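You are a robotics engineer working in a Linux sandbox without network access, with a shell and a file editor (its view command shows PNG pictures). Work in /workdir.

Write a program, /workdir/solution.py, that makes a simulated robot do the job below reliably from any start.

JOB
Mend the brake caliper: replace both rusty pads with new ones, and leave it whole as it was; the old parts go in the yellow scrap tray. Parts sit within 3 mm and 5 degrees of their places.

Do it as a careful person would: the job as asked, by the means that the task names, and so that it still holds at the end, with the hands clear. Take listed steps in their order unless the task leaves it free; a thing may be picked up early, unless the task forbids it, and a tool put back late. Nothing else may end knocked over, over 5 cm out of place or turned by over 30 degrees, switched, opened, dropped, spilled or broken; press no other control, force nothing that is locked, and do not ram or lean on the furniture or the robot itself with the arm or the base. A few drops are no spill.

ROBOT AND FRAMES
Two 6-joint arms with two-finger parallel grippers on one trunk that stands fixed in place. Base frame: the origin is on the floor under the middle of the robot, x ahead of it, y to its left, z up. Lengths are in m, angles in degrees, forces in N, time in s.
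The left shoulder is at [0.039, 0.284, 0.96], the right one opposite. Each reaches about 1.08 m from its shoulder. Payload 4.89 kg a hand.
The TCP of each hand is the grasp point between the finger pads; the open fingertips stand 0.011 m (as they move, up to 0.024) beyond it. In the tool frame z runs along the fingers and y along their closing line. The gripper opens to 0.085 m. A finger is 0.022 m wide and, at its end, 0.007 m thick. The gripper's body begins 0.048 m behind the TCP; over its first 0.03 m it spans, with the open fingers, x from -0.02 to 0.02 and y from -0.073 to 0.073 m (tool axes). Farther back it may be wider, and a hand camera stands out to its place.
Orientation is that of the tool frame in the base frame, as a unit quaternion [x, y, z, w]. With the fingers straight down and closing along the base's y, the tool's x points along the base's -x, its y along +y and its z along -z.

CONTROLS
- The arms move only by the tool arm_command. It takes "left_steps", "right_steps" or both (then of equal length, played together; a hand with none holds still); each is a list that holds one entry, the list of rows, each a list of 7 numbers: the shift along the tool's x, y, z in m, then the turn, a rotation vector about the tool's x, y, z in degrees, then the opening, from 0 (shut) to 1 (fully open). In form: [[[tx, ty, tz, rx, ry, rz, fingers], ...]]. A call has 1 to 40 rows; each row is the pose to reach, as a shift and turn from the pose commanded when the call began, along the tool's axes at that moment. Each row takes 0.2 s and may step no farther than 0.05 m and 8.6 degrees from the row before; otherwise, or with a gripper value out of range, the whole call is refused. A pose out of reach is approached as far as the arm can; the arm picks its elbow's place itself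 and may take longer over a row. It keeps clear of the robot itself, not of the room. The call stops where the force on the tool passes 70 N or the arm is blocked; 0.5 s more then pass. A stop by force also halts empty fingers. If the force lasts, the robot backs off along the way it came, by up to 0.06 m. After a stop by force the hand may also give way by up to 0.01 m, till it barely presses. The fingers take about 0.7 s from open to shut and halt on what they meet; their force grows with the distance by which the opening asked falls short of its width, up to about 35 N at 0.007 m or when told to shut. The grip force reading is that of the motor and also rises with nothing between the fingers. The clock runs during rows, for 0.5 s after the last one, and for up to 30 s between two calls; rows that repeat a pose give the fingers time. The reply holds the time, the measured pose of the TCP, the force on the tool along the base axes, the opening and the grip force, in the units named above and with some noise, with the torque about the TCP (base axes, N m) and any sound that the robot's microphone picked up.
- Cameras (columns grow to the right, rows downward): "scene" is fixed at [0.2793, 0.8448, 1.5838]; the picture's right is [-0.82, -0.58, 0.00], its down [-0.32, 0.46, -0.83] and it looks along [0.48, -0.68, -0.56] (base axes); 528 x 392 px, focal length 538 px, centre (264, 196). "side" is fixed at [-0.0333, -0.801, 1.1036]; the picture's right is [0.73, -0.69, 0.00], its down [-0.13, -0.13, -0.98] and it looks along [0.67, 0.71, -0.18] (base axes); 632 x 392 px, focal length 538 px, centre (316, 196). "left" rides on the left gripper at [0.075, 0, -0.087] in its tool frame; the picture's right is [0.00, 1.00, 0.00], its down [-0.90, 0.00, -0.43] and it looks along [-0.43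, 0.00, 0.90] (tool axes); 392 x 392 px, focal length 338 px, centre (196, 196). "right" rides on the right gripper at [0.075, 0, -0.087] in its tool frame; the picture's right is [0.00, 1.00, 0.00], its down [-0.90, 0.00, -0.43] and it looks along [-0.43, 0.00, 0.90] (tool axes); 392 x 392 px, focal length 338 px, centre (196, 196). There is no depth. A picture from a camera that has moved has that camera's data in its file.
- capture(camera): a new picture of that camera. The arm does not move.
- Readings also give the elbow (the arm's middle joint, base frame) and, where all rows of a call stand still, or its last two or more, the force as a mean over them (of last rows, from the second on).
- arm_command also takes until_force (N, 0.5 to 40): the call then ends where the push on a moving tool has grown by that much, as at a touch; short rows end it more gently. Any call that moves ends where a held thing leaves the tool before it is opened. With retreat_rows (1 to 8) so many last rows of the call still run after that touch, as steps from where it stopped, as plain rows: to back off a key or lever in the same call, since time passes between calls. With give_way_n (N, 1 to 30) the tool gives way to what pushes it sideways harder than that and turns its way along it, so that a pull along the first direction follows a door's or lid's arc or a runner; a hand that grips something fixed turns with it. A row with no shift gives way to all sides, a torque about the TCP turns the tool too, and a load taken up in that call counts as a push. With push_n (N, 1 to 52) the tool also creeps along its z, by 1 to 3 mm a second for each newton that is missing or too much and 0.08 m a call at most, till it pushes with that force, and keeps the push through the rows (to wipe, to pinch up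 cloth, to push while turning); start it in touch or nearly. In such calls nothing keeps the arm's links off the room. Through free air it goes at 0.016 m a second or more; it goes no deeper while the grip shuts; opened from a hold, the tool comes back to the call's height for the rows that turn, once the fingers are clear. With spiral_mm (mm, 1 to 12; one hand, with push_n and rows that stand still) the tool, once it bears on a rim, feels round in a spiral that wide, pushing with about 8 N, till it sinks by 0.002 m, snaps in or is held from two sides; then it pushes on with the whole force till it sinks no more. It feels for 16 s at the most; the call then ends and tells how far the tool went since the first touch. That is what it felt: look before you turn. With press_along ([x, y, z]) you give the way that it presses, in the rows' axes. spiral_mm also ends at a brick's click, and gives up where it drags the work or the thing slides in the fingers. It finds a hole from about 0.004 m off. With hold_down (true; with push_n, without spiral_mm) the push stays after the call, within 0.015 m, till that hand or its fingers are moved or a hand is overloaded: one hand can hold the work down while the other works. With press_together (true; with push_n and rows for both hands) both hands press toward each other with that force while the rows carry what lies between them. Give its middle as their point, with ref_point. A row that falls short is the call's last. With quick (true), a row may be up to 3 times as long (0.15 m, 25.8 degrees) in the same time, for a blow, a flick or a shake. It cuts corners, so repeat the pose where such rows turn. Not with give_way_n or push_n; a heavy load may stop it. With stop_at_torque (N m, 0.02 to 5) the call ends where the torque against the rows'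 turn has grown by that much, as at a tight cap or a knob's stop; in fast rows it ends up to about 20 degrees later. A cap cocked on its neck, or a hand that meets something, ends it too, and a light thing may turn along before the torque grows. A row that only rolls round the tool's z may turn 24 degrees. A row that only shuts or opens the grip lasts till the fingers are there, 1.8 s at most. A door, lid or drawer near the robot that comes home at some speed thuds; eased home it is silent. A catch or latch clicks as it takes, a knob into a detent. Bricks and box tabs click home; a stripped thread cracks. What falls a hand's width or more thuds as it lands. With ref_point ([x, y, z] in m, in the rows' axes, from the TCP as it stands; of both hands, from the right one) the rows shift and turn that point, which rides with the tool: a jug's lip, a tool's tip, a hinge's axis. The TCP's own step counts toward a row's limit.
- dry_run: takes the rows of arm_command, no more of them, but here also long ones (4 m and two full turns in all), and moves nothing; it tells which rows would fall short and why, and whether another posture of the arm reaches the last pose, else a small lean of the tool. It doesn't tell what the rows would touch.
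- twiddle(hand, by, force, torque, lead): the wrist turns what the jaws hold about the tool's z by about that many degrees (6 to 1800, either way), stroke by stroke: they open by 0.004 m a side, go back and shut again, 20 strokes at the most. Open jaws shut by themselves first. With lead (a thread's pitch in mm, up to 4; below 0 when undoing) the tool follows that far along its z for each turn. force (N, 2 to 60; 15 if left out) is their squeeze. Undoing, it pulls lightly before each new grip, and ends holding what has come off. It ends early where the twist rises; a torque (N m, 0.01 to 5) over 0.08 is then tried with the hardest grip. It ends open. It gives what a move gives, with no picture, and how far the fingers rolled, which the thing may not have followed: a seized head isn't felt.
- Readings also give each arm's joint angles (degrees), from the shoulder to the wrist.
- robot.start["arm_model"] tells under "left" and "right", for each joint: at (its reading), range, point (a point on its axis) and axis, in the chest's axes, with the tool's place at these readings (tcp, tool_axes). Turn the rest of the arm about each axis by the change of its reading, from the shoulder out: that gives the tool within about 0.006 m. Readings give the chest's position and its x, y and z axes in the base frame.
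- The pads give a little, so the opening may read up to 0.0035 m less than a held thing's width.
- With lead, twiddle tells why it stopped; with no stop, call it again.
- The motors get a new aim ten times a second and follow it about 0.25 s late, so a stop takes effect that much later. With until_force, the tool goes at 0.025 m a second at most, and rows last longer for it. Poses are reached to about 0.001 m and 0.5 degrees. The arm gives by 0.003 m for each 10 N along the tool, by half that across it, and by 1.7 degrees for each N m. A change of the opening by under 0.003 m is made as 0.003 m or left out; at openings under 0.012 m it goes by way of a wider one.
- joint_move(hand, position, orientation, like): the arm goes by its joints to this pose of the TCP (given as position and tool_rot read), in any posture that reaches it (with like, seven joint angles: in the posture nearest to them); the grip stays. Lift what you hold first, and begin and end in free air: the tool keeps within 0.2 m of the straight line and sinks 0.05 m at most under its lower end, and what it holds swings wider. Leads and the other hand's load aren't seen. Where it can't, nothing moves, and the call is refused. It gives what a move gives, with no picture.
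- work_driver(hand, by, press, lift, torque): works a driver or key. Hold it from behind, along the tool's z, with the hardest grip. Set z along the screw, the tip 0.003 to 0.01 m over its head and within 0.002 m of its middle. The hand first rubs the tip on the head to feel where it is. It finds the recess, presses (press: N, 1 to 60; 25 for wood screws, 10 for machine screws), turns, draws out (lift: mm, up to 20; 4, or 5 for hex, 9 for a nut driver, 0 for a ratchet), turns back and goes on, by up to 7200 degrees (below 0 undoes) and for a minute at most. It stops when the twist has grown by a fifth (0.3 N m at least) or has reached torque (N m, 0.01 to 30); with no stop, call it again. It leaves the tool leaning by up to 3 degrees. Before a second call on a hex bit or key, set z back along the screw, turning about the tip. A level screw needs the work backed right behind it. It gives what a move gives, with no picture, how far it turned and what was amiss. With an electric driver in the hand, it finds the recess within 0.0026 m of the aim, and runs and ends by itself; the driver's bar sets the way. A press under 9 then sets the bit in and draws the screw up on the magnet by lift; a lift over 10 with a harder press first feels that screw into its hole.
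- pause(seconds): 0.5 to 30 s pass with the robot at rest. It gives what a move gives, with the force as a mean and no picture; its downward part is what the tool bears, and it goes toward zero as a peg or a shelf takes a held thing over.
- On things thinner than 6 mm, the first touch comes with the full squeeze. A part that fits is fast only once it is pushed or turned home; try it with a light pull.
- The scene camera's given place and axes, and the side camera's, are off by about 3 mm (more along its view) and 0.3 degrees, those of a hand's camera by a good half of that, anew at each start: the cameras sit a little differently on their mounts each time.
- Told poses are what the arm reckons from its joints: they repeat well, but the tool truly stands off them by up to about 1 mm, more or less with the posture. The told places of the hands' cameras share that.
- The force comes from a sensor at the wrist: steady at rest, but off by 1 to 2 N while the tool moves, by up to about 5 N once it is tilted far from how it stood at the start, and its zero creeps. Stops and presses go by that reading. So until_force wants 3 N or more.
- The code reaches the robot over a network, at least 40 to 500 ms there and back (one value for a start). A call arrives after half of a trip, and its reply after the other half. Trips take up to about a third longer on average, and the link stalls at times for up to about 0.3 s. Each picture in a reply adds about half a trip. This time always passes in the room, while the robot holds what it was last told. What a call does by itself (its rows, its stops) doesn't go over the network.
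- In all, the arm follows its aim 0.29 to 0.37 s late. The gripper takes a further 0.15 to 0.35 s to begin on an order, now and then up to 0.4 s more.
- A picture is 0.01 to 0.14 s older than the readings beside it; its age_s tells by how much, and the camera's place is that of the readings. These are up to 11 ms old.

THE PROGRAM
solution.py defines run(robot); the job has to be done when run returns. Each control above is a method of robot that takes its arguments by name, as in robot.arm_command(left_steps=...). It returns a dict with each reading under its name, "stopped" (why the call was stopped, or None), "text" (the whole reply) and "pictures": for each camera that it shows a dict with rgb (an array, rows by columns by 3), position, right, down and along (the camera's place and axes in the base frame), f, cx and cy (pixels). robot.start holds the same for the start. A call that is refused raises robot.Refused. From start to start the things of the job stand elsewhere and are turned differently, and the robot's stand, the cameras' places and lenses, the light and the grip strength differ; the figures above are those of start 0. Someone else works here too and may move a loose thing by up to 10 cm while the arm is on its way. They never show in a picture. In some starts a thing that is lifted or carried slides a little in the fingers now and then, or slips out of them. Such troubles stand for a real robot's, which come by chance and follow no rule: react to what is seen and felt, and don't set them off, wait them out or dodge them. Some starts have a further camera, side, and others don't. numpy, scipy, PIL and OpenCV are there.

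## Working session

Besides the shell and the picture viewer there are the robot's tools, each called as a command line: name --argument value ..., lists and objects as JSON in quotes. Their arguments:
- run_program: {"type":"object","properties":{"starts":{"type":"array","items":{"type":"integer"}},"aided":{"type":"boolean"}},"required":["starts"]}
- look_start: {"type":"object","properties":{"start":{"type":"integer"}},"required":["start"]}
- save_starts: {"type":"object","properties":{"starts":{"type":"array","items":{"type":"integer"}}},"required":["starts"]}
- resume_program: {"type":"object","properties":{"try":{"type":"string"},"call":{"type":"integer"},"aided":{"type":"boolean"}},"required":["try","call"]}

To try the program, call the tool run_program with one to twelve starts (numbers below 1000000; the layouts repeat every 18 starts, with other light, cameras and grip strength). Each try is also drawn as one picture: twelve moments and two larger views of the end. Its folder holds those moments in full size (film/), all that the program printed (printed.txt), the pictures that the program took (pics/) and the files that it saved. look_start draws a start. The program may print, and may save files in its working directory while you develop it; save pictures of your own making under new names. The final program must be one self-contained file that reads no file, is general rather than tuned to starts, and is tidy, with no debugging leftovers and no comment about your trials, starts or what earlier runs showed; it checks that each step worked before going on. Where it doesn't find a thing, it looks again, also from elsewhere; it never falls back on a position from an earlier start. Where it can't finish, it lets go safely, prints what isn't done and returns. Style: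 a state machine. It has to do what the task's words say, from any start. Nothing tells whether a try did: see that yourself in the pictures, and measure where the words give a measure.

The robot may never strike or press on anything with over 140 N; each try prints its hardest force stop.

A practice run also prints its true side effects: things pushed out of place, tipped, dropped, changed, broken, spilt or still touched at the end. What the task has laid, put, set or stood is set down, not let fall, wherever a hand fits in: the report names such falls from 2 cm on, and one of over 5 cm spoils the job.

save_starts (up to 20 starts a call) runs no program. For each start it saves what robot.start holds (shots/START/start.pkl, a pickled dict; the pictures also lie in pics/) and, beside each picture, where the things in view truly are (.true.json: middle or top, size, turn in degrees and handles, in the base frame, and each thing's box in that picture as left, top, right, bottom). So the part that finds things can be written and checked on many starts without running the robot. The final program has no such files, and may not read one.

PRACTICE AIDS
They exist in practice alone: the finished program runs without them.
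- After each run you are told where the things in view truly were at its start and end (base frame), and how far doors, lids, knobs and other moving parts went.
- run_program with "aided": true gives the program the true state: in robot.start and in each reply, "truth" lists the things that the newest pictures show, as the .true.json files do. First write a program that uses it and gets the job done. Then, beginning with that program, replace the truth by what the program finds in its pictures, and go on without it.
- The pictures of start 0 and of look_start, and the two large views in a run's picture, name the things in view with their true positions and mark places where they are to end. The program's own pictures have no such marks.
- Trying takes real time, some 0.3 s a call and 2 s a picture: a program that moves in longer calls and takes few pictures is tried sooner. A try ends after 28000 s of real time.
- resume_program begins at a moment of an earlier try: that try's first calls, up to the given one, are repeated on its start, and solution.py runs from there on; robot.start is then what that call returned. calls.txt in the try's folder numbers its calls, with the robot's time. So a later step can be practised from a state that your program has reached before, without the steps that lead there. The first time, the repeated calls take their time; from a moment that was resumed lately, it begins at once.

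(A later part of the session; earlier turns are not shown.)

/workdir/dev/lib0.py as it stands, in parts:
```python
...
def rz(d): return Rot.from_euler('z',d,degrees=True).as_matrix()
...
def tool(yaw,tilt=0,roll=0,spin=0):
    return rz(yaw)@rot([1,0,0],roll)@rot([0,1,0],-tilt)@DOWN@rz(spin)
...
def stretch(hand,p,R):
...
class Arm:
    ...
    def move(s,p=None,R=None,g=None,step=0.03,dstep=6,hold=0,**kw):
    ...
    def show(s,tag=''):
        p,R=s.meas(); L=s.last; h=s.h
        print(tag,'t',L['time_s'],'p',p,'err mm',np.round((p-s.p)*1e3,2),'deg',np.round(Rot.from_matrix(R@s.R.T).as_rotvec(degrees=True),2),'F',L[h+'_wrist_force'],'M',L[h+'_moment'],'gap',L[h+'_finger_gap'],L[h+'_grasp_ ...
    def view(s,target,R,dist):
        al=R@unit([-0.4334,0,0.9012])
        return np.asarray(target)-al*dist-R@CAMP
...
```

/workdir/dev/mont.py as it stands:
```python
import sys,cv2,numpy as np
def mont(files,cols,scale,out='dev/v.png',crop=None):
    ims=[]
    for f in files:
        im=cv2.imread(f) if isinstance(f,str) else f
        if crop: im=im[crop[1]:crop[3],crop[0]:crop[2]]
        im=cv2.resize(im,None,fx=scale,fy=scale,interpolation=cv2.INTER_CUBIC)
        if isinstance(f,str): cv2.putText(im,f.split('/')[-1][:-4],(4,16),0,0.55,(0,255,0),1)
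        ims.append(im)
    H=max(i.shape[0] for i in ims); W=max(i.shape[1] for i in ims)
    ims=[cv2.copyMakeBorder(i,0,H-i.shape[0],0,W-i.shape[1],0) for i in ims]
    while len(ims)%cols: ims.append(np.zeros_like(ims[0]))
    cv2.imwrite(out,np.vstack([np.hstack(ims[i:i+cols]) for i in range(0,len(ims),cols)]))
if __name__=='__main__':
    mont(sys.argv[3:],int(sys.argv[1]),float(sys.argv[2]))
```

View /workdir/dev/v1.png

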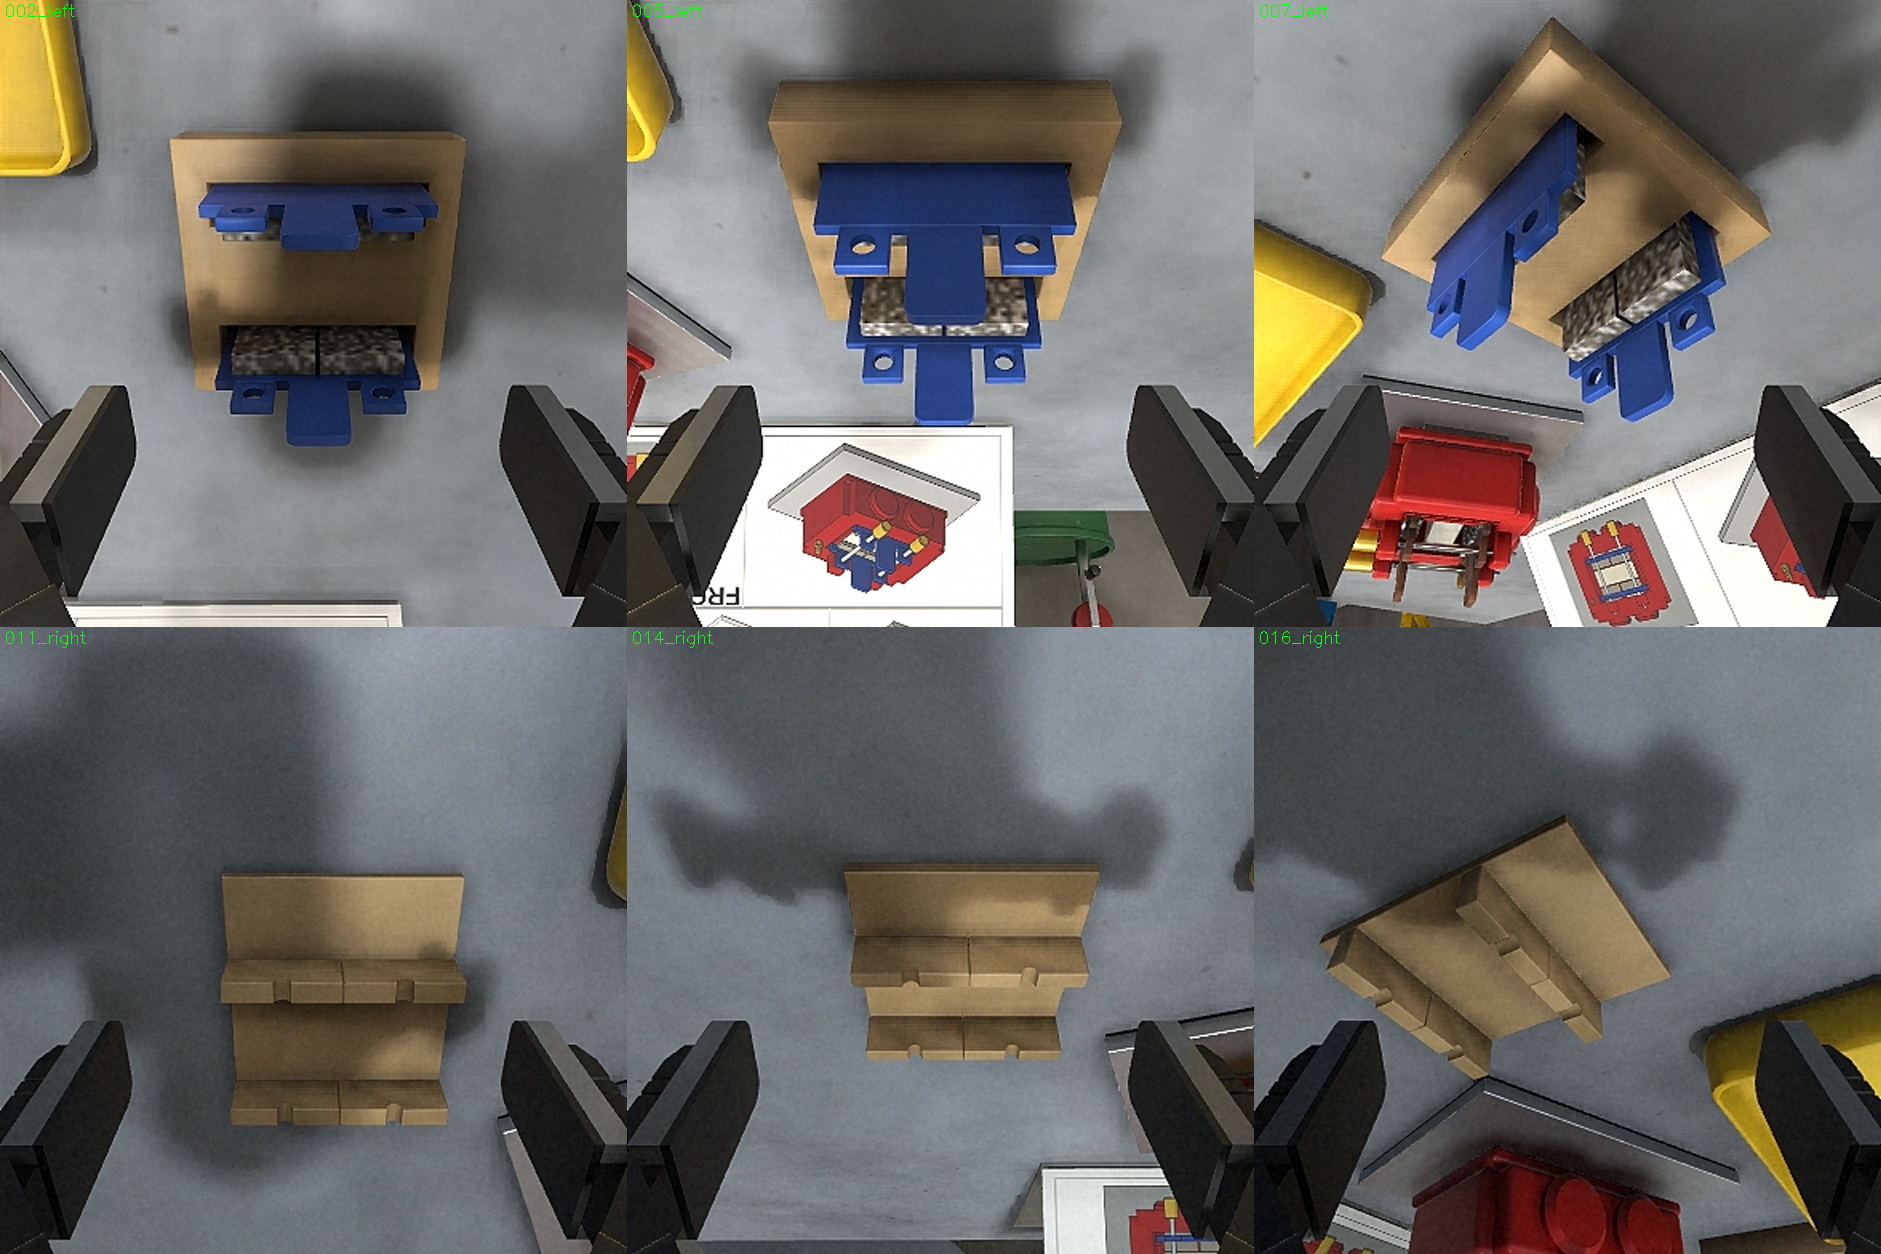

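View /workdir/dev/v.png

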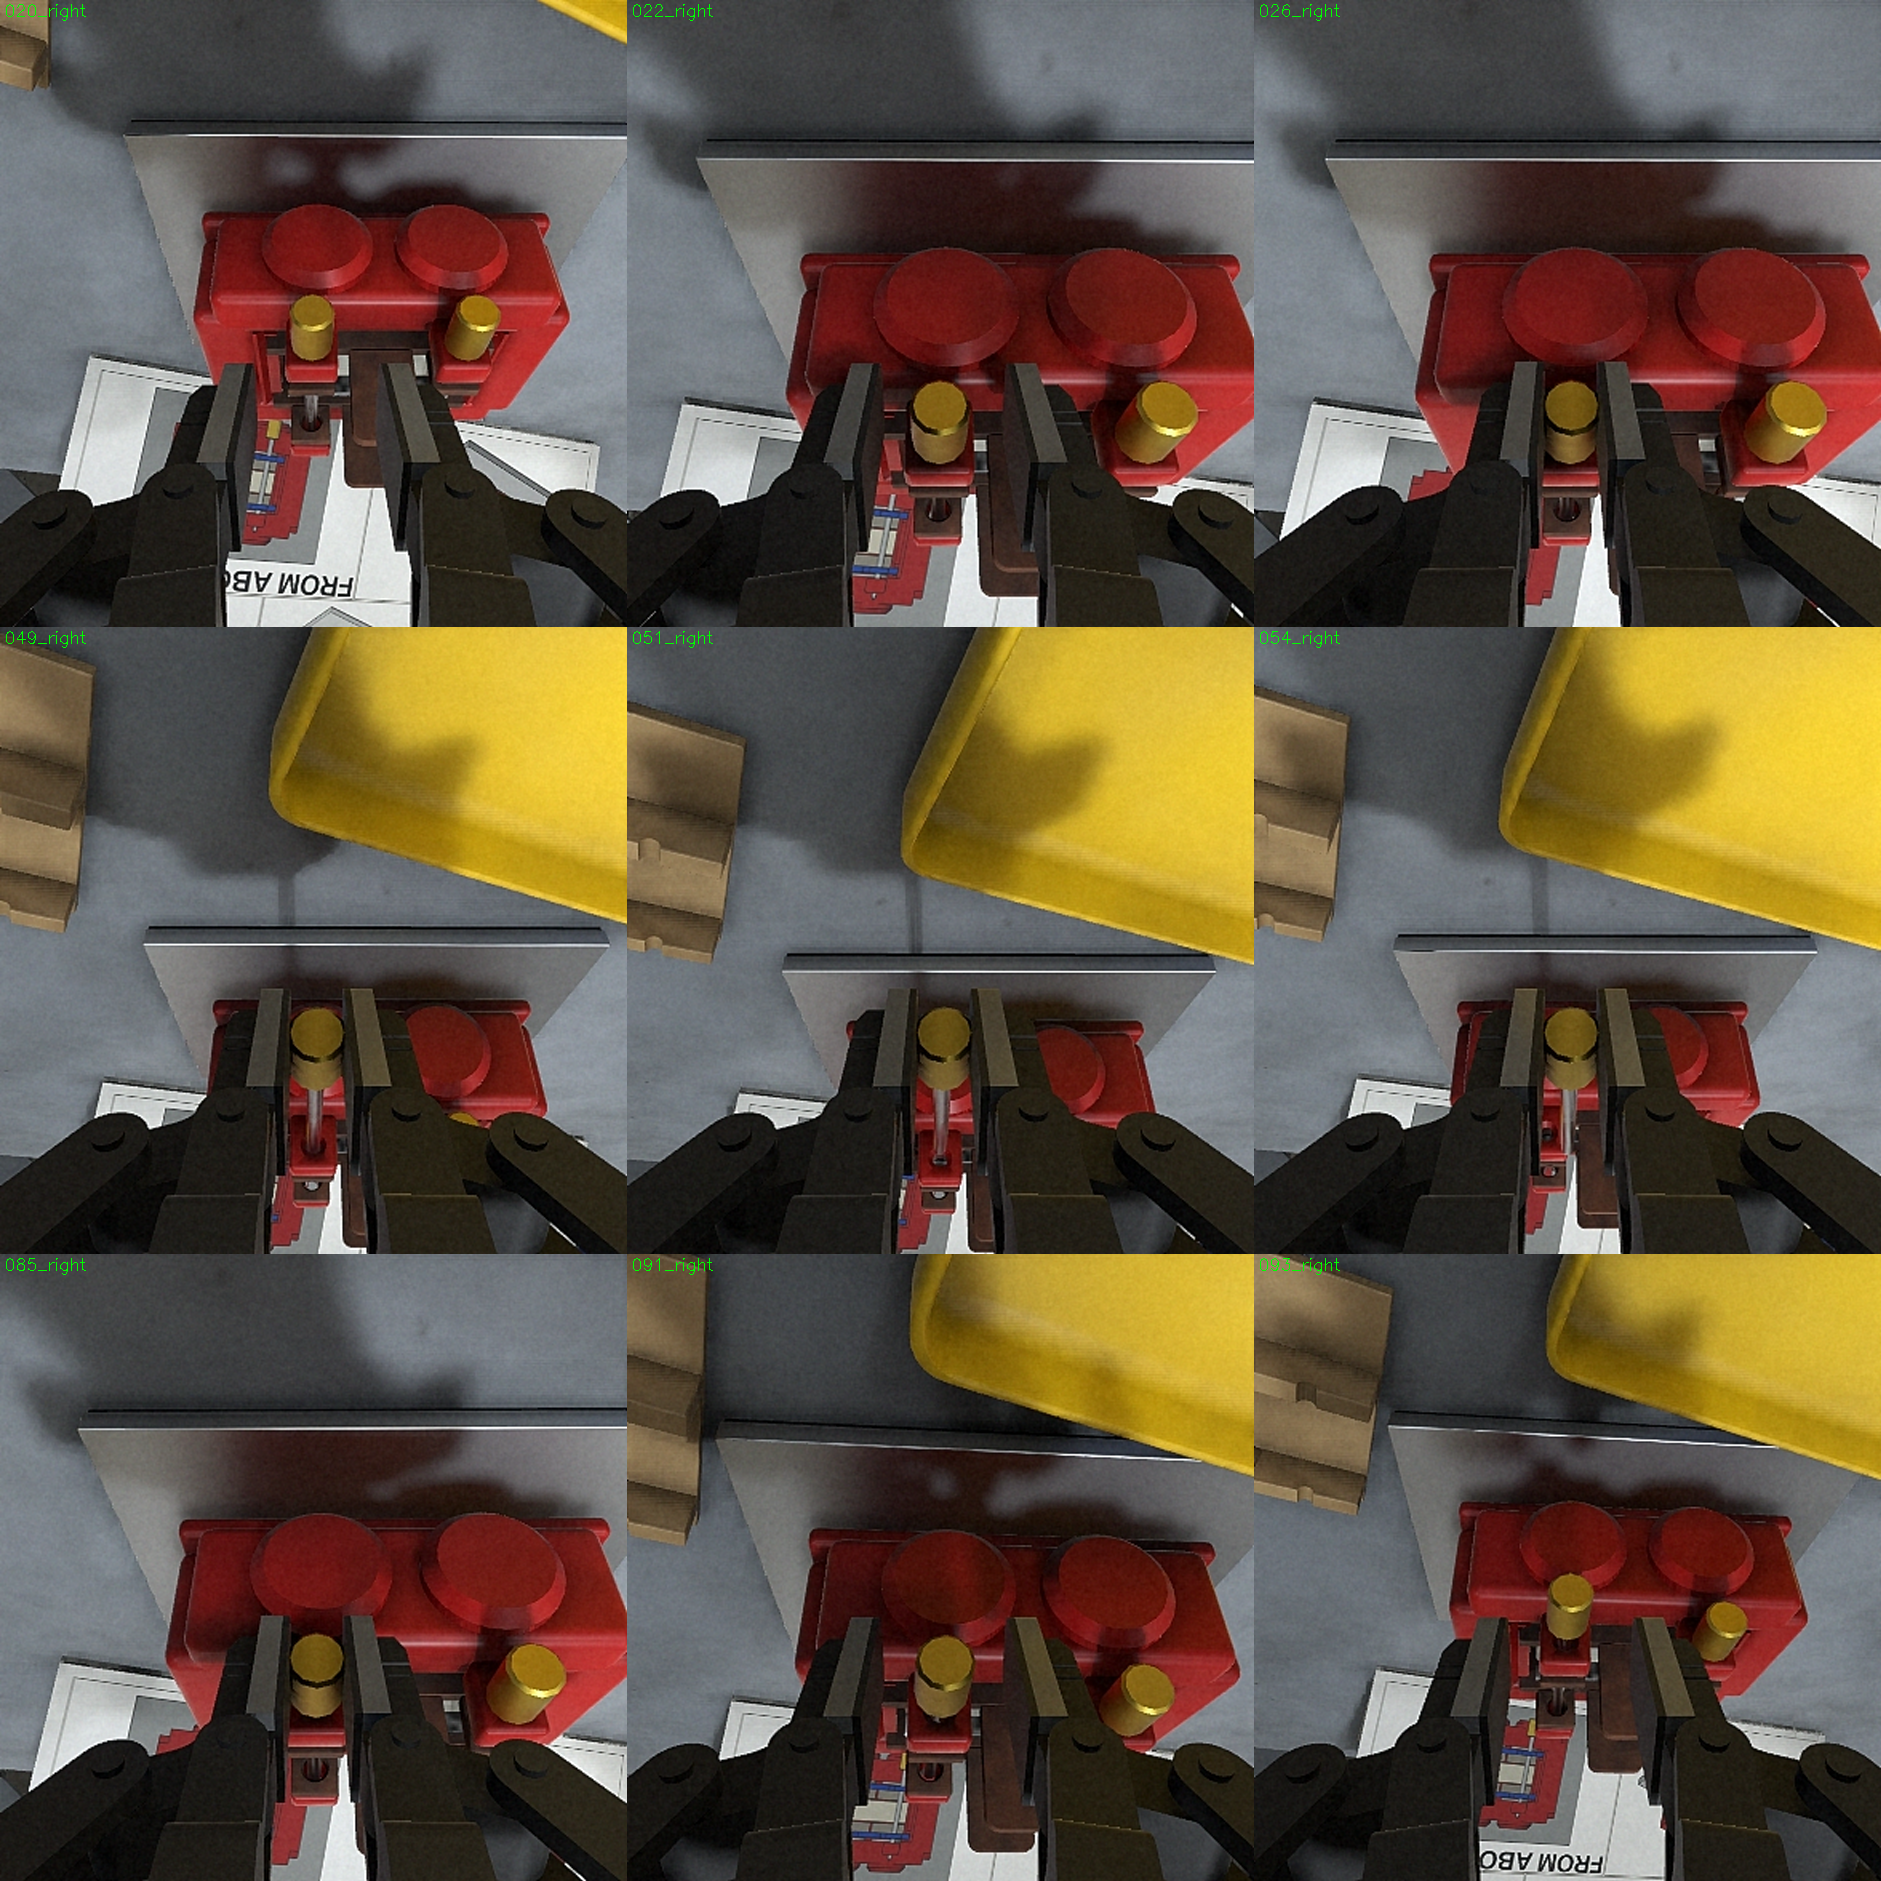

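```bash
cd /workdir; cat > dev/e3.py <<'E'
def run(robot):
    A=Arm(robot,'right'); Lf=Arm(robot,'left')
    O=np.array([0.8992,-0.0572,0.74]); yaw=22; Rc=rz(yaw)
    W=lambda x,y,z: O+Rc@np.array([x,y,z])*1e-3
    def cap(c='right'): 
        o=robot.capture(camera=c); print([ (t['name'][:5],t['centre'],t['yaw'],t['tilt']) for t in o['truth'] if 'tilt' in t]); return o
    Rh=tool(-40,33,0,0); ph=W(12,54,67+6)-0.0243*Rh[:,2]
    print(stretch('left',ph,Rh))
    Lf.move(ph+[0,0,0.08],Rh,g=0); Lf.move(ph+[0,0,0.008],hold=2); Lf.show('above'); cap('left')
    o=Lf.move(ph-[0,0,0.01],step=0.002,until_force=5); Lf.show('touch'); print(o['text'])
    for k in range(3):
        Lf.move(Lf.p-[0,0,0.002],hold=2); Lf.show('press')
    cap('scene'); cap('side')
    R=tool(yaw,30)
    for s,spot in((-1,[0.70,-0.36]),(1,[0.70,-0.42])):
        tip=W(-56,26*s,73.5); p=tip-0.0243*R[:,2]
        A.move(p-R[:,2]*0.05+[0,0,0.05],R,g=0.35); A.move(p-R[:,2]*0.03); A.move(p,R,step=0.01,hold=2); A.show('at')
        A.move(g=0); A.move(hold=2); A.show('grip'); cap(); cap('side')
        for k in [10,30,45,60,105]:
            A.move(p-Rc[:,0]*k*1e-3,step=0.004,hold=0); A.show('pull %d'%k); print(A.last['left_wrist_force'],A.last['left_position'])
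        cap()
        R2=tool(0,30-4.3); t2=np.array(spot+[0.74+0.0115])-0.0243*R2[:,2]
        A.move(t2+[0,0,0.08],R2); A.move(t2); o=A.move(t2-[0,0,0.01],step=0.002,until_force=3); A.show('down'); cap()
        A.move(g=0.35); A.move(A.p+[0,0,0.06],hold=2); cap()
    Lf.move(Lf.p+[0,0,0.1]); Lf.move([0.6,0.3,1.05],tool(0))
    R=tool(yaw,45); A.move(A.p+[0,0,0.1]); A.move(A.view(W(-40,0,80),R,0.13)+[0,0,0.03],R,g=1,hold=2); cap()
    R=tool(yaw,25)
    for X,y in((-23.5,-0.085),(23.5,0.025)):
        tip=W(X+2,0,95.5); p=tip-0.024*R[:,2]
        A.move(p+[0,0,0.04],R,g=0.45); A.move(p,step=0.01,hold=2); A.show('at'); A.move(g=0); A.move(hold=2); A.show('grip'); cap()
        for k in [2,5,10,30,50,75]:
            A.move(p+[0,0,k*1e-3],step=0.005,hold=2); A.show('lift %d'%k)
        cap()
        R2=tool(0,-20); q=np.array([0.735,y,0.90]); print(stretch('right',q,R2))
        A.move(q,R2,hold=2); cap()
        A.move([0.735,y,0.83]); 
        for z in (0.82,0.815,0.81,0.80,0.79,0.785):
            A.move([0.735,y,z],step=0.003,hold=2); A.show('down'); cap()
        A.move(g=0.5); A.move(A.p+[0,0,0.1],hold=2); cap()
    C=W(0,0,60)
    for dy,t,spin,dist in [(0,5,0,0.17),(0,35,0,0.2),(40,30,0,0.2),(-40,30,0,0.2),(0,25,90,0.19),(0,25,160,0.17)]:
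        R=tool(yaw+dy,t,0,spin); p=A.view(C,R,dist)
        A.move(A.p+[0,0,max(0,0.92-A.p[2])],g=1)
        A.move([p[0],p[1],max(p[2],0.92)],R); A.move(p,R,hold=2); cap()
    cap('scene'); cap('side')
E
cat dev/lib0.py dev/e3.py > solution.py
```

```text
(no output)
```

run_program --starts '[0]' --aided true

```text
start 0: the program ran to its end; ended at 186 s after 140 calls; force stops 0; side effects: none; picture: runs/004_start0/film.png
truly, at the start (base frame, m): red caliper middle [0.899, -0.057, 0.784], turned -68.0 degrees; new blue pad middle [0.842, 0.19, 0.787], turned -90.0 degrees; new blue pad middle [0.778, 0.19, 0.787], turned 90.0 degrees; pad pin middle [0.883, -0.036, 0.82], turned -68.0 degrees; pad pin middle [0.902, -0.084, 0.82], turned -68.0 degrees; rusty pad middle [0.92, -0.049, 0.807], turned -68.0 degrees; rusty pad middle [0.878, -0.066, 0.807], turned 112.0 degrees; scrap top [0.703, -0.03, 0.744], turned -90.0 degrees; yellow scrap tray middle [0.703, -0.03, 0.754], turned -90.0 degrees
truly, at the end (base frame, m): red caliper middle [0.899, -0.057, 0.784], turned -68.0 degrees; new blue pad middle [0.842, 0.19, 0.787], turned -90.0 degrees; new blue pad middle [0.778, 0.19, 0.787], turned 90.0 degrees; pad pin middle [0.749, -0.419, 0.745], turned -90.0 degrees; pad pin middle [0.749, -0.354, 0.745], turned -87.0 degrees; rusty pad middle [0.698, 0.026, 0.748], turned -90.0 degrees; rusty pad middle [0.692, -0.084, 0.748], turned 91.0 degrees; scrap top [0.703, -0.03, 0.744], turned -90.0 degrees; yellow scrap tray middle [0.703, -0.03, 0.754], turned -90.0 degrees; brake pad leaflet middle [1.144, 0.035, 0.873], turned -90.0 degrees
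 90), ('yello', [0.703, -0.03, 0.754], -90.0, 0), ('brake', [1.144, 0.035, 0.873], -90.0, 0)]
[('red c', [0.899, -0.057, 0.784], -68.0, 0), ('new b', [0.842, 0.19, 0.787], -90.0, 0), ('new b', [0.778, 0.19, 0.787], 90.0, 0), ('pad p', [0.749, -0.419, 0.745], -90.0, 87), ('pad p', [0.749, -0.354, 0.745], -87.0, 87), ('rusty', [0.698, 0.026, 0.748], -90.0, 90), ('rusty', [0.692, -0.084, 0.748], 91.0, 90), ('yello', [0.703, -0.03, 0.754], -90.0, 0), ('brake', [1.144, 0.035, 0.873], -90.0, 0)]
[('red c', [0.899, -0.057, 0.784], -68.0, 0), ('new b', [0.842, 0.19, 0.787], -90.0, 0), ('new b', [0.778, 0.19, 0.787], 90.0, 0), ('pad p', [0.749, -0.419, 0.745], -90.0, 87), ('pad p', [0.749, -0.354, 0.745], -87.0, 87), ('rusty', [0.698, 0.026, 0.748], -90.0, 90), ('rusty', [0.692, -0.084, 0.748], 91.0, 90), ('yello', [0.703, -0.03, 0.754], -90.0, 0), ('brake', [1.144, 0.035, 0.873], -90.0, 0)]
[('red c', [0.899, -0.057, 0.784], -68.0, 0), ('new b', [0.842, 0.19, 0.787], -90.0, 0), ('new b', [0.778, 0.19, 0.787], 90.0, 0), ('pad p', [0.749, -0.419, 0.745], -90.0, 87), ('pad p', [0.749, -0.354, 0.745], -87.0, 87), ('rusty', [0.698, 0.026, 0.748], -90.0, 90), ('rusty', [0.692, -0.084, 0.748], 91.0, 90), ('yello', [0.703, -0.03, 0.754], -90.0, 0), ('brake', [1.144, 0.035, 0.873], -90.0, 0)]
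[('red c', [0.899, -0.057, 0.784], -68.0, 0), ('new b', [0.842, 0.19, 0.787], -90.0, 0), ('new b', [0.778, 0.19, 0.787], 90.0, 0), ('pad p', [0.749, -0.419, 0.745], -90.0, 87), ('pad p', [0.749, -0.354, 0.745], -87.0, 87), ('rusty', [0.698, 0.026, 0.748], -90.0, 90), ('rusty', [0.692, -0.084, 0.748], 91.0, 90), ('yello', [0.703, -0.03, 0.754], -90.0, 0), ('brake', [1.144, 0.035, 0.873], -90.0, 0)]
[('red c', [0.899, -0.057, 0.784], -68.0, 0), ('new b', [0.842, 0.19, 0.787], -90.0, 0), ('new b', [0.778, 0.19, 0.787], 90.0, 0), ('pad p', [0.749, -0.419, 0.745], -90.0, 87), ('pad p', [0.749, -0.354, 0.745], -87.0, 87), ('rusty', [0.698, 0.026, 0.748], -90.0, 90), ('rusty', [0.692, -0.084, 0.748], 91.0, 90), ('yello', [0.703, -0.03, 0.754], -90.0, 0), ('brake', [1.144, 0.035, 0.873], -90.0, 0)]
[('red c', [0.899, -0.057, 0.784], -68.0, 0), ('new b', [0.842, 0.19, 0.787], -90.0, 0), ('new b', [0.778, 0.19, 0.787], 90.0, 0), ('pad p', [0.749, -0.419, 0.745], -90.0, 87), ('pad p', [0.749, -0.354, 0.745], -87.0, 87), ('rusty', [0.698, 0.026, 0.748], -90.0, 90), ('rusty', [0.692, -0.084, 0.748], 91.0, 90), ('yello', [0.703, -0.03, 0.754], -90.0, 0), ('brake', [1.144, 0.035, 0.873], -90.0, 0)]
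```

```bash
cd /workdir; grep -v "^\[('" runs/004_start0/printed.txt | sed 's/ q \[.*stop/ stop/; s/ deg \[[^]]*\]//' | cut -c1-200; grep -o "('rusty[^)]*)" runs/004_start0/printed.txt | awk '!s[$0]++';  ls runs/004_start0/pics/*.png | xargs -n1 basename | tr '\n' ' '
```

```text
0.6936937351387297
above t 5.0 p [0.8795 0.0058 0.8413] err mm [-0.46 -0.07 -0.08] F [-0.1, -0.3, -1.5] M [-0.06, -0.11, 0.01] gap 0.0 27.3 stop None []
touch t 7.2 p [0.8796 0.0057 0.8352] err mm [0. 0. 0.] F [-0.1, 0.3, 0.2] M [-0.06, -0.02, -0.01] gap 0.0 26.5 stopped in row 7 (left hand): the force on the tool changed by as much as was asked; the 
time_s: 7.2
left_position: [0.8796, 0.0057, 0.8352]
left_tool_rot: [0.327, 0.902, -0.097, 0.266]
left_wrist_force: [-0.1, 0.3, 0.2]
left_moment: [-0.06, -0.02, -0.01]
left_finger_gap: 0.0
left_grasp_force: 26.5
left_joint angles: [14.9, 57.2, 0.0, 63.9, 151.5, 76.7, -21.4]
left_elbow: [0.4029, 0.3211, 1.1901]
right_position: [0.523, -0.2012, 1.0767]
right_tool_rot: [0.0, 1.0, 0.0, 0.0]
right_wrist_force: [0.3, -0.7, 0.0]
right_moment: [0.11, 0.06, 0.03]
right_finger_gap: 0.0852
right_grasp_force: 0.1
right_joint angles: [10.1, 1.1, 0.0, 98.6, 99.7, 90.0, 10.1]
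right_elbow: [0.067, -0.4117, 1.3852]
left joints allow a turn about the tool's z of: [150.0, -190.0]
chest position: [-0.0001, -0.0001, 0.9601]
chest axes: [[1.0, 0.0, 0.0], [0.0, 1.0, 0.0], [0.0, 0.0, 1.0]]
stopped in row 7 (left hand): the force on the tool changed by as much as was asked; the commanded pose now lies on the row's line, as far along as the tool got
press t 8.5 p [0.8795 0.0057 0.8352] err mm [-0.1  0.   2. ] F [-0.3, 0.3, 2.9] M [-0.09, -0.05, -0.02] gap 0.0 24.8 stop None []
press t 9.8 p [0.8794 0.0057 0.8352] err mm [-0.2  0.   4. ] F [-0.8, -0.1, 5.8] M [-0.02, -0.04, 0.03] gap 0.0 24.6 stop None []
press t 11.1 p [0.8794 0.0057 0.8352] err mm [-0.2  0.   6. ] F [-1.3, 0.7, 8.9] M [-0.1, -0.02, -0.01] gap 0.0 24.8 stop None []
at t 17.9 p [ 0.8453 -0.1063  0.8349] err mm [-0.45  0.54  0.36] F [-2.1, 0.4, 0.3] M [0.0, -0.26, -0.07] gap 0.0296 0.1 stop None []
grip t 20.7 p [ 0.8452 -0.1071  0.8353] err mm [-0.55 -0.26  0.76] F [-4.4, -1.7, 1.7] M [-0.02, -0.26, -0.13] gap 0.014 35.0 stop None []
pull 10 t 22.3 p [ 0.8406 -0.1092  0.8352] err mm [4.12 1.38 0.66] F [12.3, 5.9, 0.2] M [-0.08, -0.25, -0.15] gap 0.014 35.6 stop None []
[-2.3, 0.6, 9.4] [0.8794, 0.0057, 0.8352]
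pull 30 t 24.2 p [ 0.822  -0.1165  0.8352] err mm [4.06 1.57 0.66] F [12.0, 6.1, 0.3] M [-0.03, -0.32, -0.12] gap 0.014 34.8 stop None []
[-2.1, 0.6, 9.4] [0.8794, 0.0057, 0.8352]
pull 45 t 25.7 p [ 0.808  -0.1225  0.8352] err mm [3.97 1.19 0.66] F [12.0, 5.9, 0.5] M [0.07, -0.3, -0.03] gap 0.014 34.7 stop None []
[-1.8, 0.7, 9.5] [0.8794, 0.0057, 0.8352]
pull 60 t 27.2 p [ 0.7902 -0.1291  0.8351] err mm [0.08 0.21 0.56] F [-1.1, 0.5, 0.3] M [0.0, -0.11, -0.05] gap 0.014 35.0 stop None []
[-1.2, 0.6, 9.0] [0.8794, 0.0057, 0.8352]
pull 105 t 30.4 p [ 0.7484 -0.1458  0.8347] err mm [0.   0.37 0.16] F [-1.4, 0.2, 0.6] M [0.03, -0.13, -0.03] gap 0.014 34.5 stop None []
[-1.2, 0.5, 8.7] [0.8794, 0.0057, 0.8352]
down t 36.0 p [ 0.689  -0.3596  0.767 ] err mm [0. 0. 0.] F [-1.3, 0.6, 0.8] M [-0.02, -0.2, -0.01] gap 0.014 34.6 stopped in row 6 (right hand): the force on the tool changed by as much as was asked;
at t 45.5 p [ 0.8271 -0.0588  0.8333] err mm [ 0.83 -0.18 -1.24] F [-1.9, 0.6, 0.1] M [-0.03, -0.23, -0.07] gap 0.0296 0.1 stop None []
grip t 48.1 p [ 0.8271 -0.0588  0.8333] err mm [ 0.83 -0.18 -1.24] F [-1.9, 0.2, -0.1] M [0.0, -0.25, -0.08] gap 0.014 35.1 stop None []
pull 10 t 49.8 p [ 0.8205 -0.0613  0.8326] err mm [ 3.5   1.07 -1.94] F [8.1, 4.6, -0.2] M [-0.05, -0.31, -0.15] gap 0.014 35.0 stop None []
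[-0.4, -0.5, -0.2] [0.8796, 0.0058, 0.8352]
pull 30 t 51.7 p [ 0.8021 -0.0687  0.833 ] err mm [ 3.64  1.16 -1.54] F [8.4, 3.6, 0.2] M [0.01, -0.14, -0.1] gap 0.014 35.3 stop None []
[-0.4, -0.6, -0.4] [0.8795, 0.0058, 0.8352]
pull 45 t 53.2 p [ 0.7879 -0.0744  0.833 ] err mm [ 3.35  1.08 -1.54] F [8.3, 4.1, 0.5] M [-0.05, -0.12, -0.15] gap 0.014 34.3 stop None []
[-0.9, -0.6, -0.1] [0.8795, 0.0058, 0.8352]
pull 60 t 54.7 p [ 0.7715 -0.0808  0.8337] err mm [ 0.86  0.3  -0.84] F [-1.7, 0.7, 0.0] M [-0.02, -0.22, -0.07] gap 0.014 34.8 stop None []
[-0.5, -0.2, -0.9] [0.8794, 0.0057, 0.8352]
pull 105 t 57.8 p [ 0.7296 -0.0979  0.8337] err mm [ 0.68  0.06 -0.84] F [-1.3, 1.0, 0.0] M [-0.06, -0.16, -0.08] gap 0.014 34.3 stop None []
[-0.5, -0.3, -1.2] [0.8794, 0.0057, 0.8352]
down t 64.3 p [ 0.6899 -0.4202  0.7669] err mm [0. 0. 0.] F [-1.3, 0.7, 0.6] M [-0.05, -0.16, -0.01] gap 0.014 35.0 stopped in row 6 (right hand): the force on the tool changed by as much as was asked
at t 82.4 p [ 0.8687 -0.0685  0.8575] err mm [-1.16  0.55  0.25] F [-1.6, 0.8, 0.5] M [-0.06, -0.2, -0.06] gap 0.038 0.0 stop None []
grip t 85.2 p [ 0.869  -0.0693  0.858 ] err mm [-0.86 -0.25  0.75] F [0.0, -1.5, 0.1] M [-0.07, -0.25, -0.11] gap 0.024 35.1 stop None []
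lift 2 t 86.6 p [ 0.8689 -0.0692  0.8587] err mm [-0.96 -0.15 -0.55] F [-0.7, -1.4, -2.6] M [-0.24, -0.25, -0.11] gap 0.024 34.7 stop None []
lift 5 t 87.9 p [ 0.8686 -0.0691  0.8631] err mm [-1.26 -0.05  0.85] F [-0.7, -1.8, 0.2] M [-0.07, -0.24, -0.11] gap 0.024 34.1 stop None []
lift 10 t 89.5 p [ 0.8686 -0.0691  0.8666] err mm [-1.26 -0.05 -0.65] F [-1.4, 0.0, -2.3] M [-0.07, -0.22, -0.07] gap 0.024 34.9 stop None []
lift 30 t 91.5 p [ 0.8688 -0.0689  0.8877] err mm [-1.06  0.15  0.45] F [-2.2, 0.3, -2.1] M [0.0, -0.28, -0.06] gap 0.024 34.8 stop None []
lift 50 t 93.7 p [ 0.8693 -0.0686  0.9076] err mm [-0.56  0.45  0.35] F [-1.9, 0.5, -1.8] M [-0.03, -0.23, -0.07] gap 0.024 34.5 stop None []
lift 75 t 95.8 p [ 0.8689 -0.0691  0.9323] err mm [-0.96 -0.05  0.05] F [-2.3, 0.1, -2.5] M [0.04, -0.31, -0.05] gap 0.024 34.5 stop None []
0.7506017448814325
down t 102.3 p [ 0.7339 -0.0848  0.821 ] err mm [-1.1  0.2  1. ] F [0.2, -0.4, -0.1] M [0.04, 0.08, 0.01] gap 0.024 34.3 stop None []
down t 104.0 p [ 0.7345 -0.0852  0.8162] err mm [-0.5 -0.2  1.2] F [1.4, -1.0, 1.6] M [0.11, 0.15, -0.01] gap 0.024 34.9 stop None []
down t 105.6 p [ 0.7334 -0.0849  0.8109] err mm [-1.6  0.1  0.9] F [0.6, -0.1, 0.4] M [0.07, 0.22, 0.04] gap 0.024 34.8 stop None []
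down t 107.8 p [ 0.734 -0.085  0.801] err mm [-1.  0.  1.] F [1.1, -0.3, 0.6] M [-0.05, 0.23, 0.01] gap 0.024 34.5 stop None []
down t 109.9 p [ 0.7337 -0.0855  0.791 ] err mm [-1.3 -0.5  1. ] F [0.9, 0.5, -0.1] M [0.07, 0.27, -0.01] gap 0.024 35.3 stop None []
down t 111.6 p [ 0.7332 -0.0847  0.7864] err mm [-1.8  0.3  1.4] F [0.4, -0.3, -0.8] M [-0.1, 0.05, 0.05] gap 0.024 34.9 stop None []
at t 119.9 p [ 0.912  -0.051   0.8578] err mm [-1.44  0.45  0.55] F [-1.3, 1.1, 0.6] M [-0.11, -0.15, -0.06] gap 0.0384 0.1 stop None []
grip t 122.5 p [ 0.9125 -0.0521  0.8585] err mm [-0.94 -0.65  1.25] F [-0.7, -2.0, 0.7] M [-0.08, -0.23, -0.09] gap 0.024 34.6 stop None []
lift 2 t 124.0 p [ 0.9125 -0.0517  0.8587] err mm [-0.94 -0.25 -0.55] F [-0.1, -1.4, -1.4] M [-0.15, -0.27, -0.12] gap 0.024 34.9 stop None []
lift 5 t 125.4 p [ 0.9119 -0.0519  0.8609] err mm [-1.54 -0.45 -1.35] F [-0.8, -1.6, -2.5] M [-0.26, -0.29, -0.12] gap 0.024 34.5 stop None []
lift 10 t 126.9 p [ 0.912  -0.0516  0.8657] err mm [-1.44 -0.15 -1.55] F [-0.7, -2.3, -2.6] M [-0.22, -0.3, -0.1] gap 0.024 35.0 stop None []
lift 30 t 129.0 p [ 0.9124 -0.0512  0.887 ] err mm [-1.04  0.25 -0.25] F [-1.2, -0.5, -2.0] M [-0.09, -0.3, -0.09] gap 0.024 35.4 stop None []
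lift 50 t 131.1 p [ 0.9124 -0.0507  0.9077] err mm [-1.04  0.75  0.45] F [-1.0, 0.1, -2.4] M [0.04, -0.15, -0.03] gap 0.024 34.4 stop None []
lift 75 t 133.2 p [ 0.9126 -0.0505  0.9322] err mm [-0.84  0.95 -0.05] F [-1.6, 0.2, -2.1] M [0.01, -0.22, -0.04] gap 0.024 34.3 stop None []
0.7990602212327746
down t 139.7 p [0.7338 0.0256 0.8207] err mm [-1.2  0.6  0.7] F [0.7, 0.6, -2.1] M [-0.13, 0.04, 0.04] gap 0.024 34.7 stop None []
down t 141.3 p [0.7337 0.0251 0.8168] err mm [-1.3  0.1  1.8] F [1.9, -0.2, 2.0] M [0.08, 0.18, -0.01] gap 0.024 34.8 stop None []
down t 143.0 p [0.7335 0.025  0.8113] err mm [-1.5  0.   1.3] F [0.4, 0.2, 0.1] M [0.01, 0.17, -0.06] gap 0.024 34.7 stop None []
down t 145.1 p [0.7336 0.0256 0.8012] err mm [-1.4  0.6  1.2] F [1.1, -0.5, -0.6] M [-0.04, 0.09, 0.01] gap 0.024 34.9 stop None []
down t 147.3 p [0.7332 0.0255 0.7913] err mm [-1.8  0.5  1.3] F [0.4, 0.1, -0.1] M [-0.03, 0.1, 0.06] gap 0.024 35.0 stop None []
down t 149.0 p [0.7336 0.0252 0.7866] err mm [-1.4  0.2  1.6] F [1.6, 0.3, 1.0] M [-0.07, 0.21, 0.02] gap 0.024 35.1 stop None []
('rusty', [0.92, -0.049, 0.807], -68.0, 0)
('rusty', [0.878, -0.066, 0.807], 112.0, 0)
('rusty', [0.878, -0.065, 0.807], 112.0, 0)
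('rusty', [0.878, -0.065, 0.877], 112.0, 1)
('rusty', [0.701, -0.085, 0.854], 91.0, 45)
('rusty', [0.701, -0.085, 0.775], 91.0, 45)
('rusty', [0.7, -0.085, 0.772], 91.0, 50)
('rusty', [0.697, -0.085, 0.769], 91.0, 55)
('rusty', [0.694, -0.085, 0.764], 91.0, 64)
('rusty', [0.692, -0.085, 0.759], 91.0, 73)
('rusty', [0.691, -0.085, 0.757], 91.0, 77)
('rusty', [0.692, -0.084, 0.748], 91.0, 90)
('rusty', [0.92, -0.048, 0.807], -68.0, 0)
('rusty', [0.92, -0.047, 0.881], -68.0, 1)
('rusty', [0.703, 0.025, 0.858], -89.0, 45)
('rusty', [0.703, 0.026, 0.779], -89.0, 45)
('rusty', [0.703, 0.025, 0.775], -90.0, 46)
('rusty', [0.701, 0.026, 0.772], -90.0, 52)
('rusty', [0.698, 0.026, 0.767], -90.0, 62)
('rusty', [0.696, 0.026, 0.762], -90.0, 70)
('rusty', [0.696, 0.026, 0.759], -90.0, 74)
('rusty', [0.698, 0.026, 0.748], -90.0, 90)
000_left.png 000_right.png 000_scene.png 000_side.png 003_left.png 010_scene.png 011_side.png 018_right.png 019_side.png 027_right.png 032_right.png 035_right.png 043_right.png 044_side.png 051_right.png 056_right.png 060_right.png 067_right.png 073_right.png 082_right.png 084_right.png 088_right.png 090_right.png 092_right.png 095_right.png 097_right.png 099_right.png 103_right.png 109_right.png 117_right.png 120_right.png 123_right.png 125_right.png 127_right.png 130_right.png 132_right.png 134_right.png 137_right.png 142_right.png 147_right.png 151_right.png 156_right.png 160_right.png 165_right.png 166_scene.png 167_side.png 
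```

View /workdir/runs/004_start0/film.png

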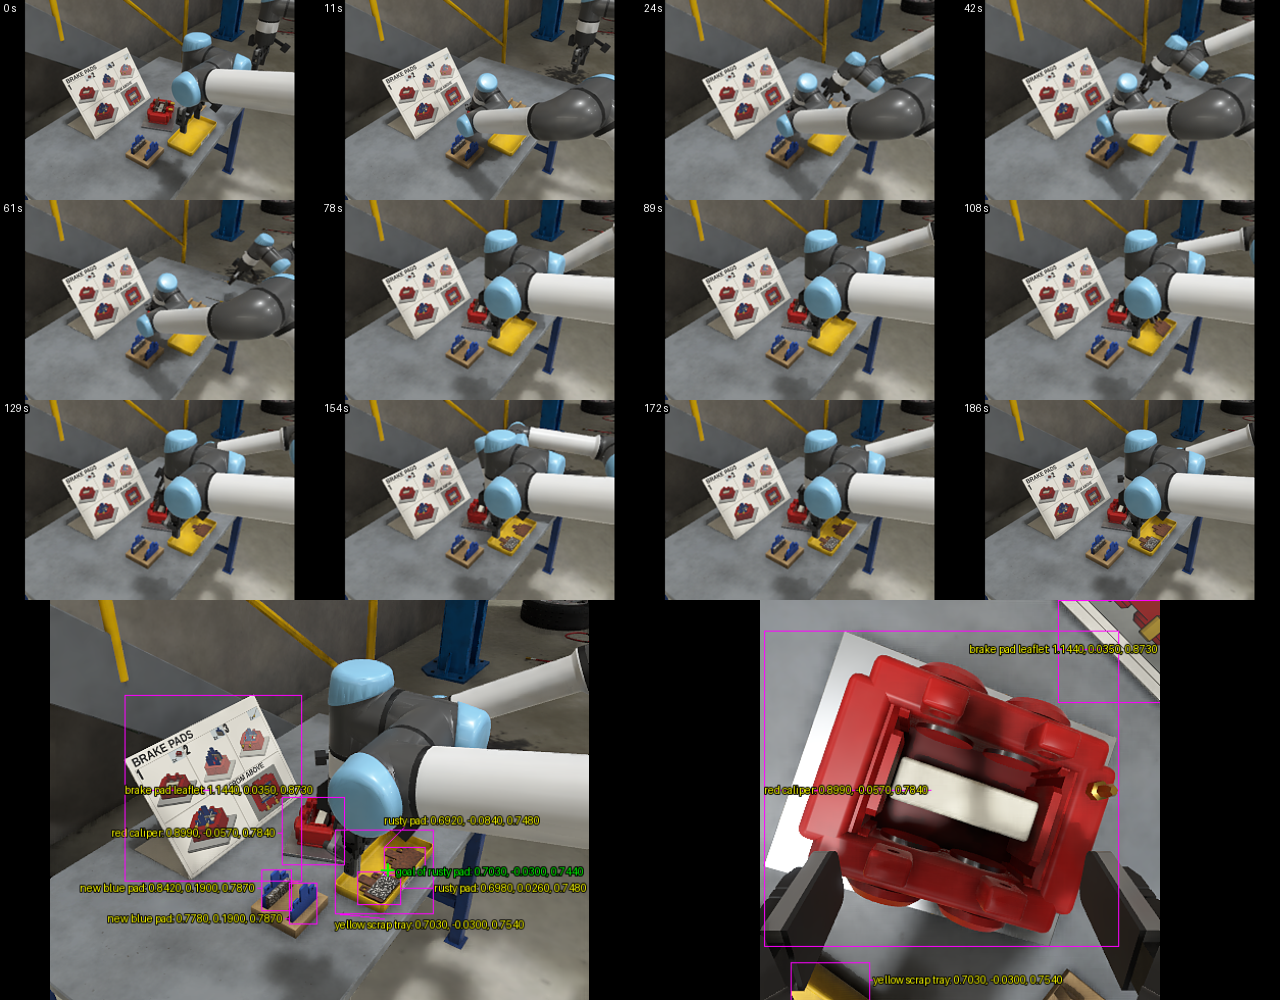

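```bash
cd /workdir; P=runs/004_start0/pics; python3 dev/mont.py 3 1.6 $P/003_left.png $P/035_right.png $P/060_right.png $P/067_right.png $P/073_right.png $P/082_right.png $P/109_right.png $P/117_right.png $P/137_right.png; cp dev/v.png dev/v1.png; python3 dev/mont.py 3 1.65 $P/142_right.png $P/147_right.png $P/151_right.png $P/156_right.png $P/160_right.png $P/165_right.png
```

```text
(no output)
```

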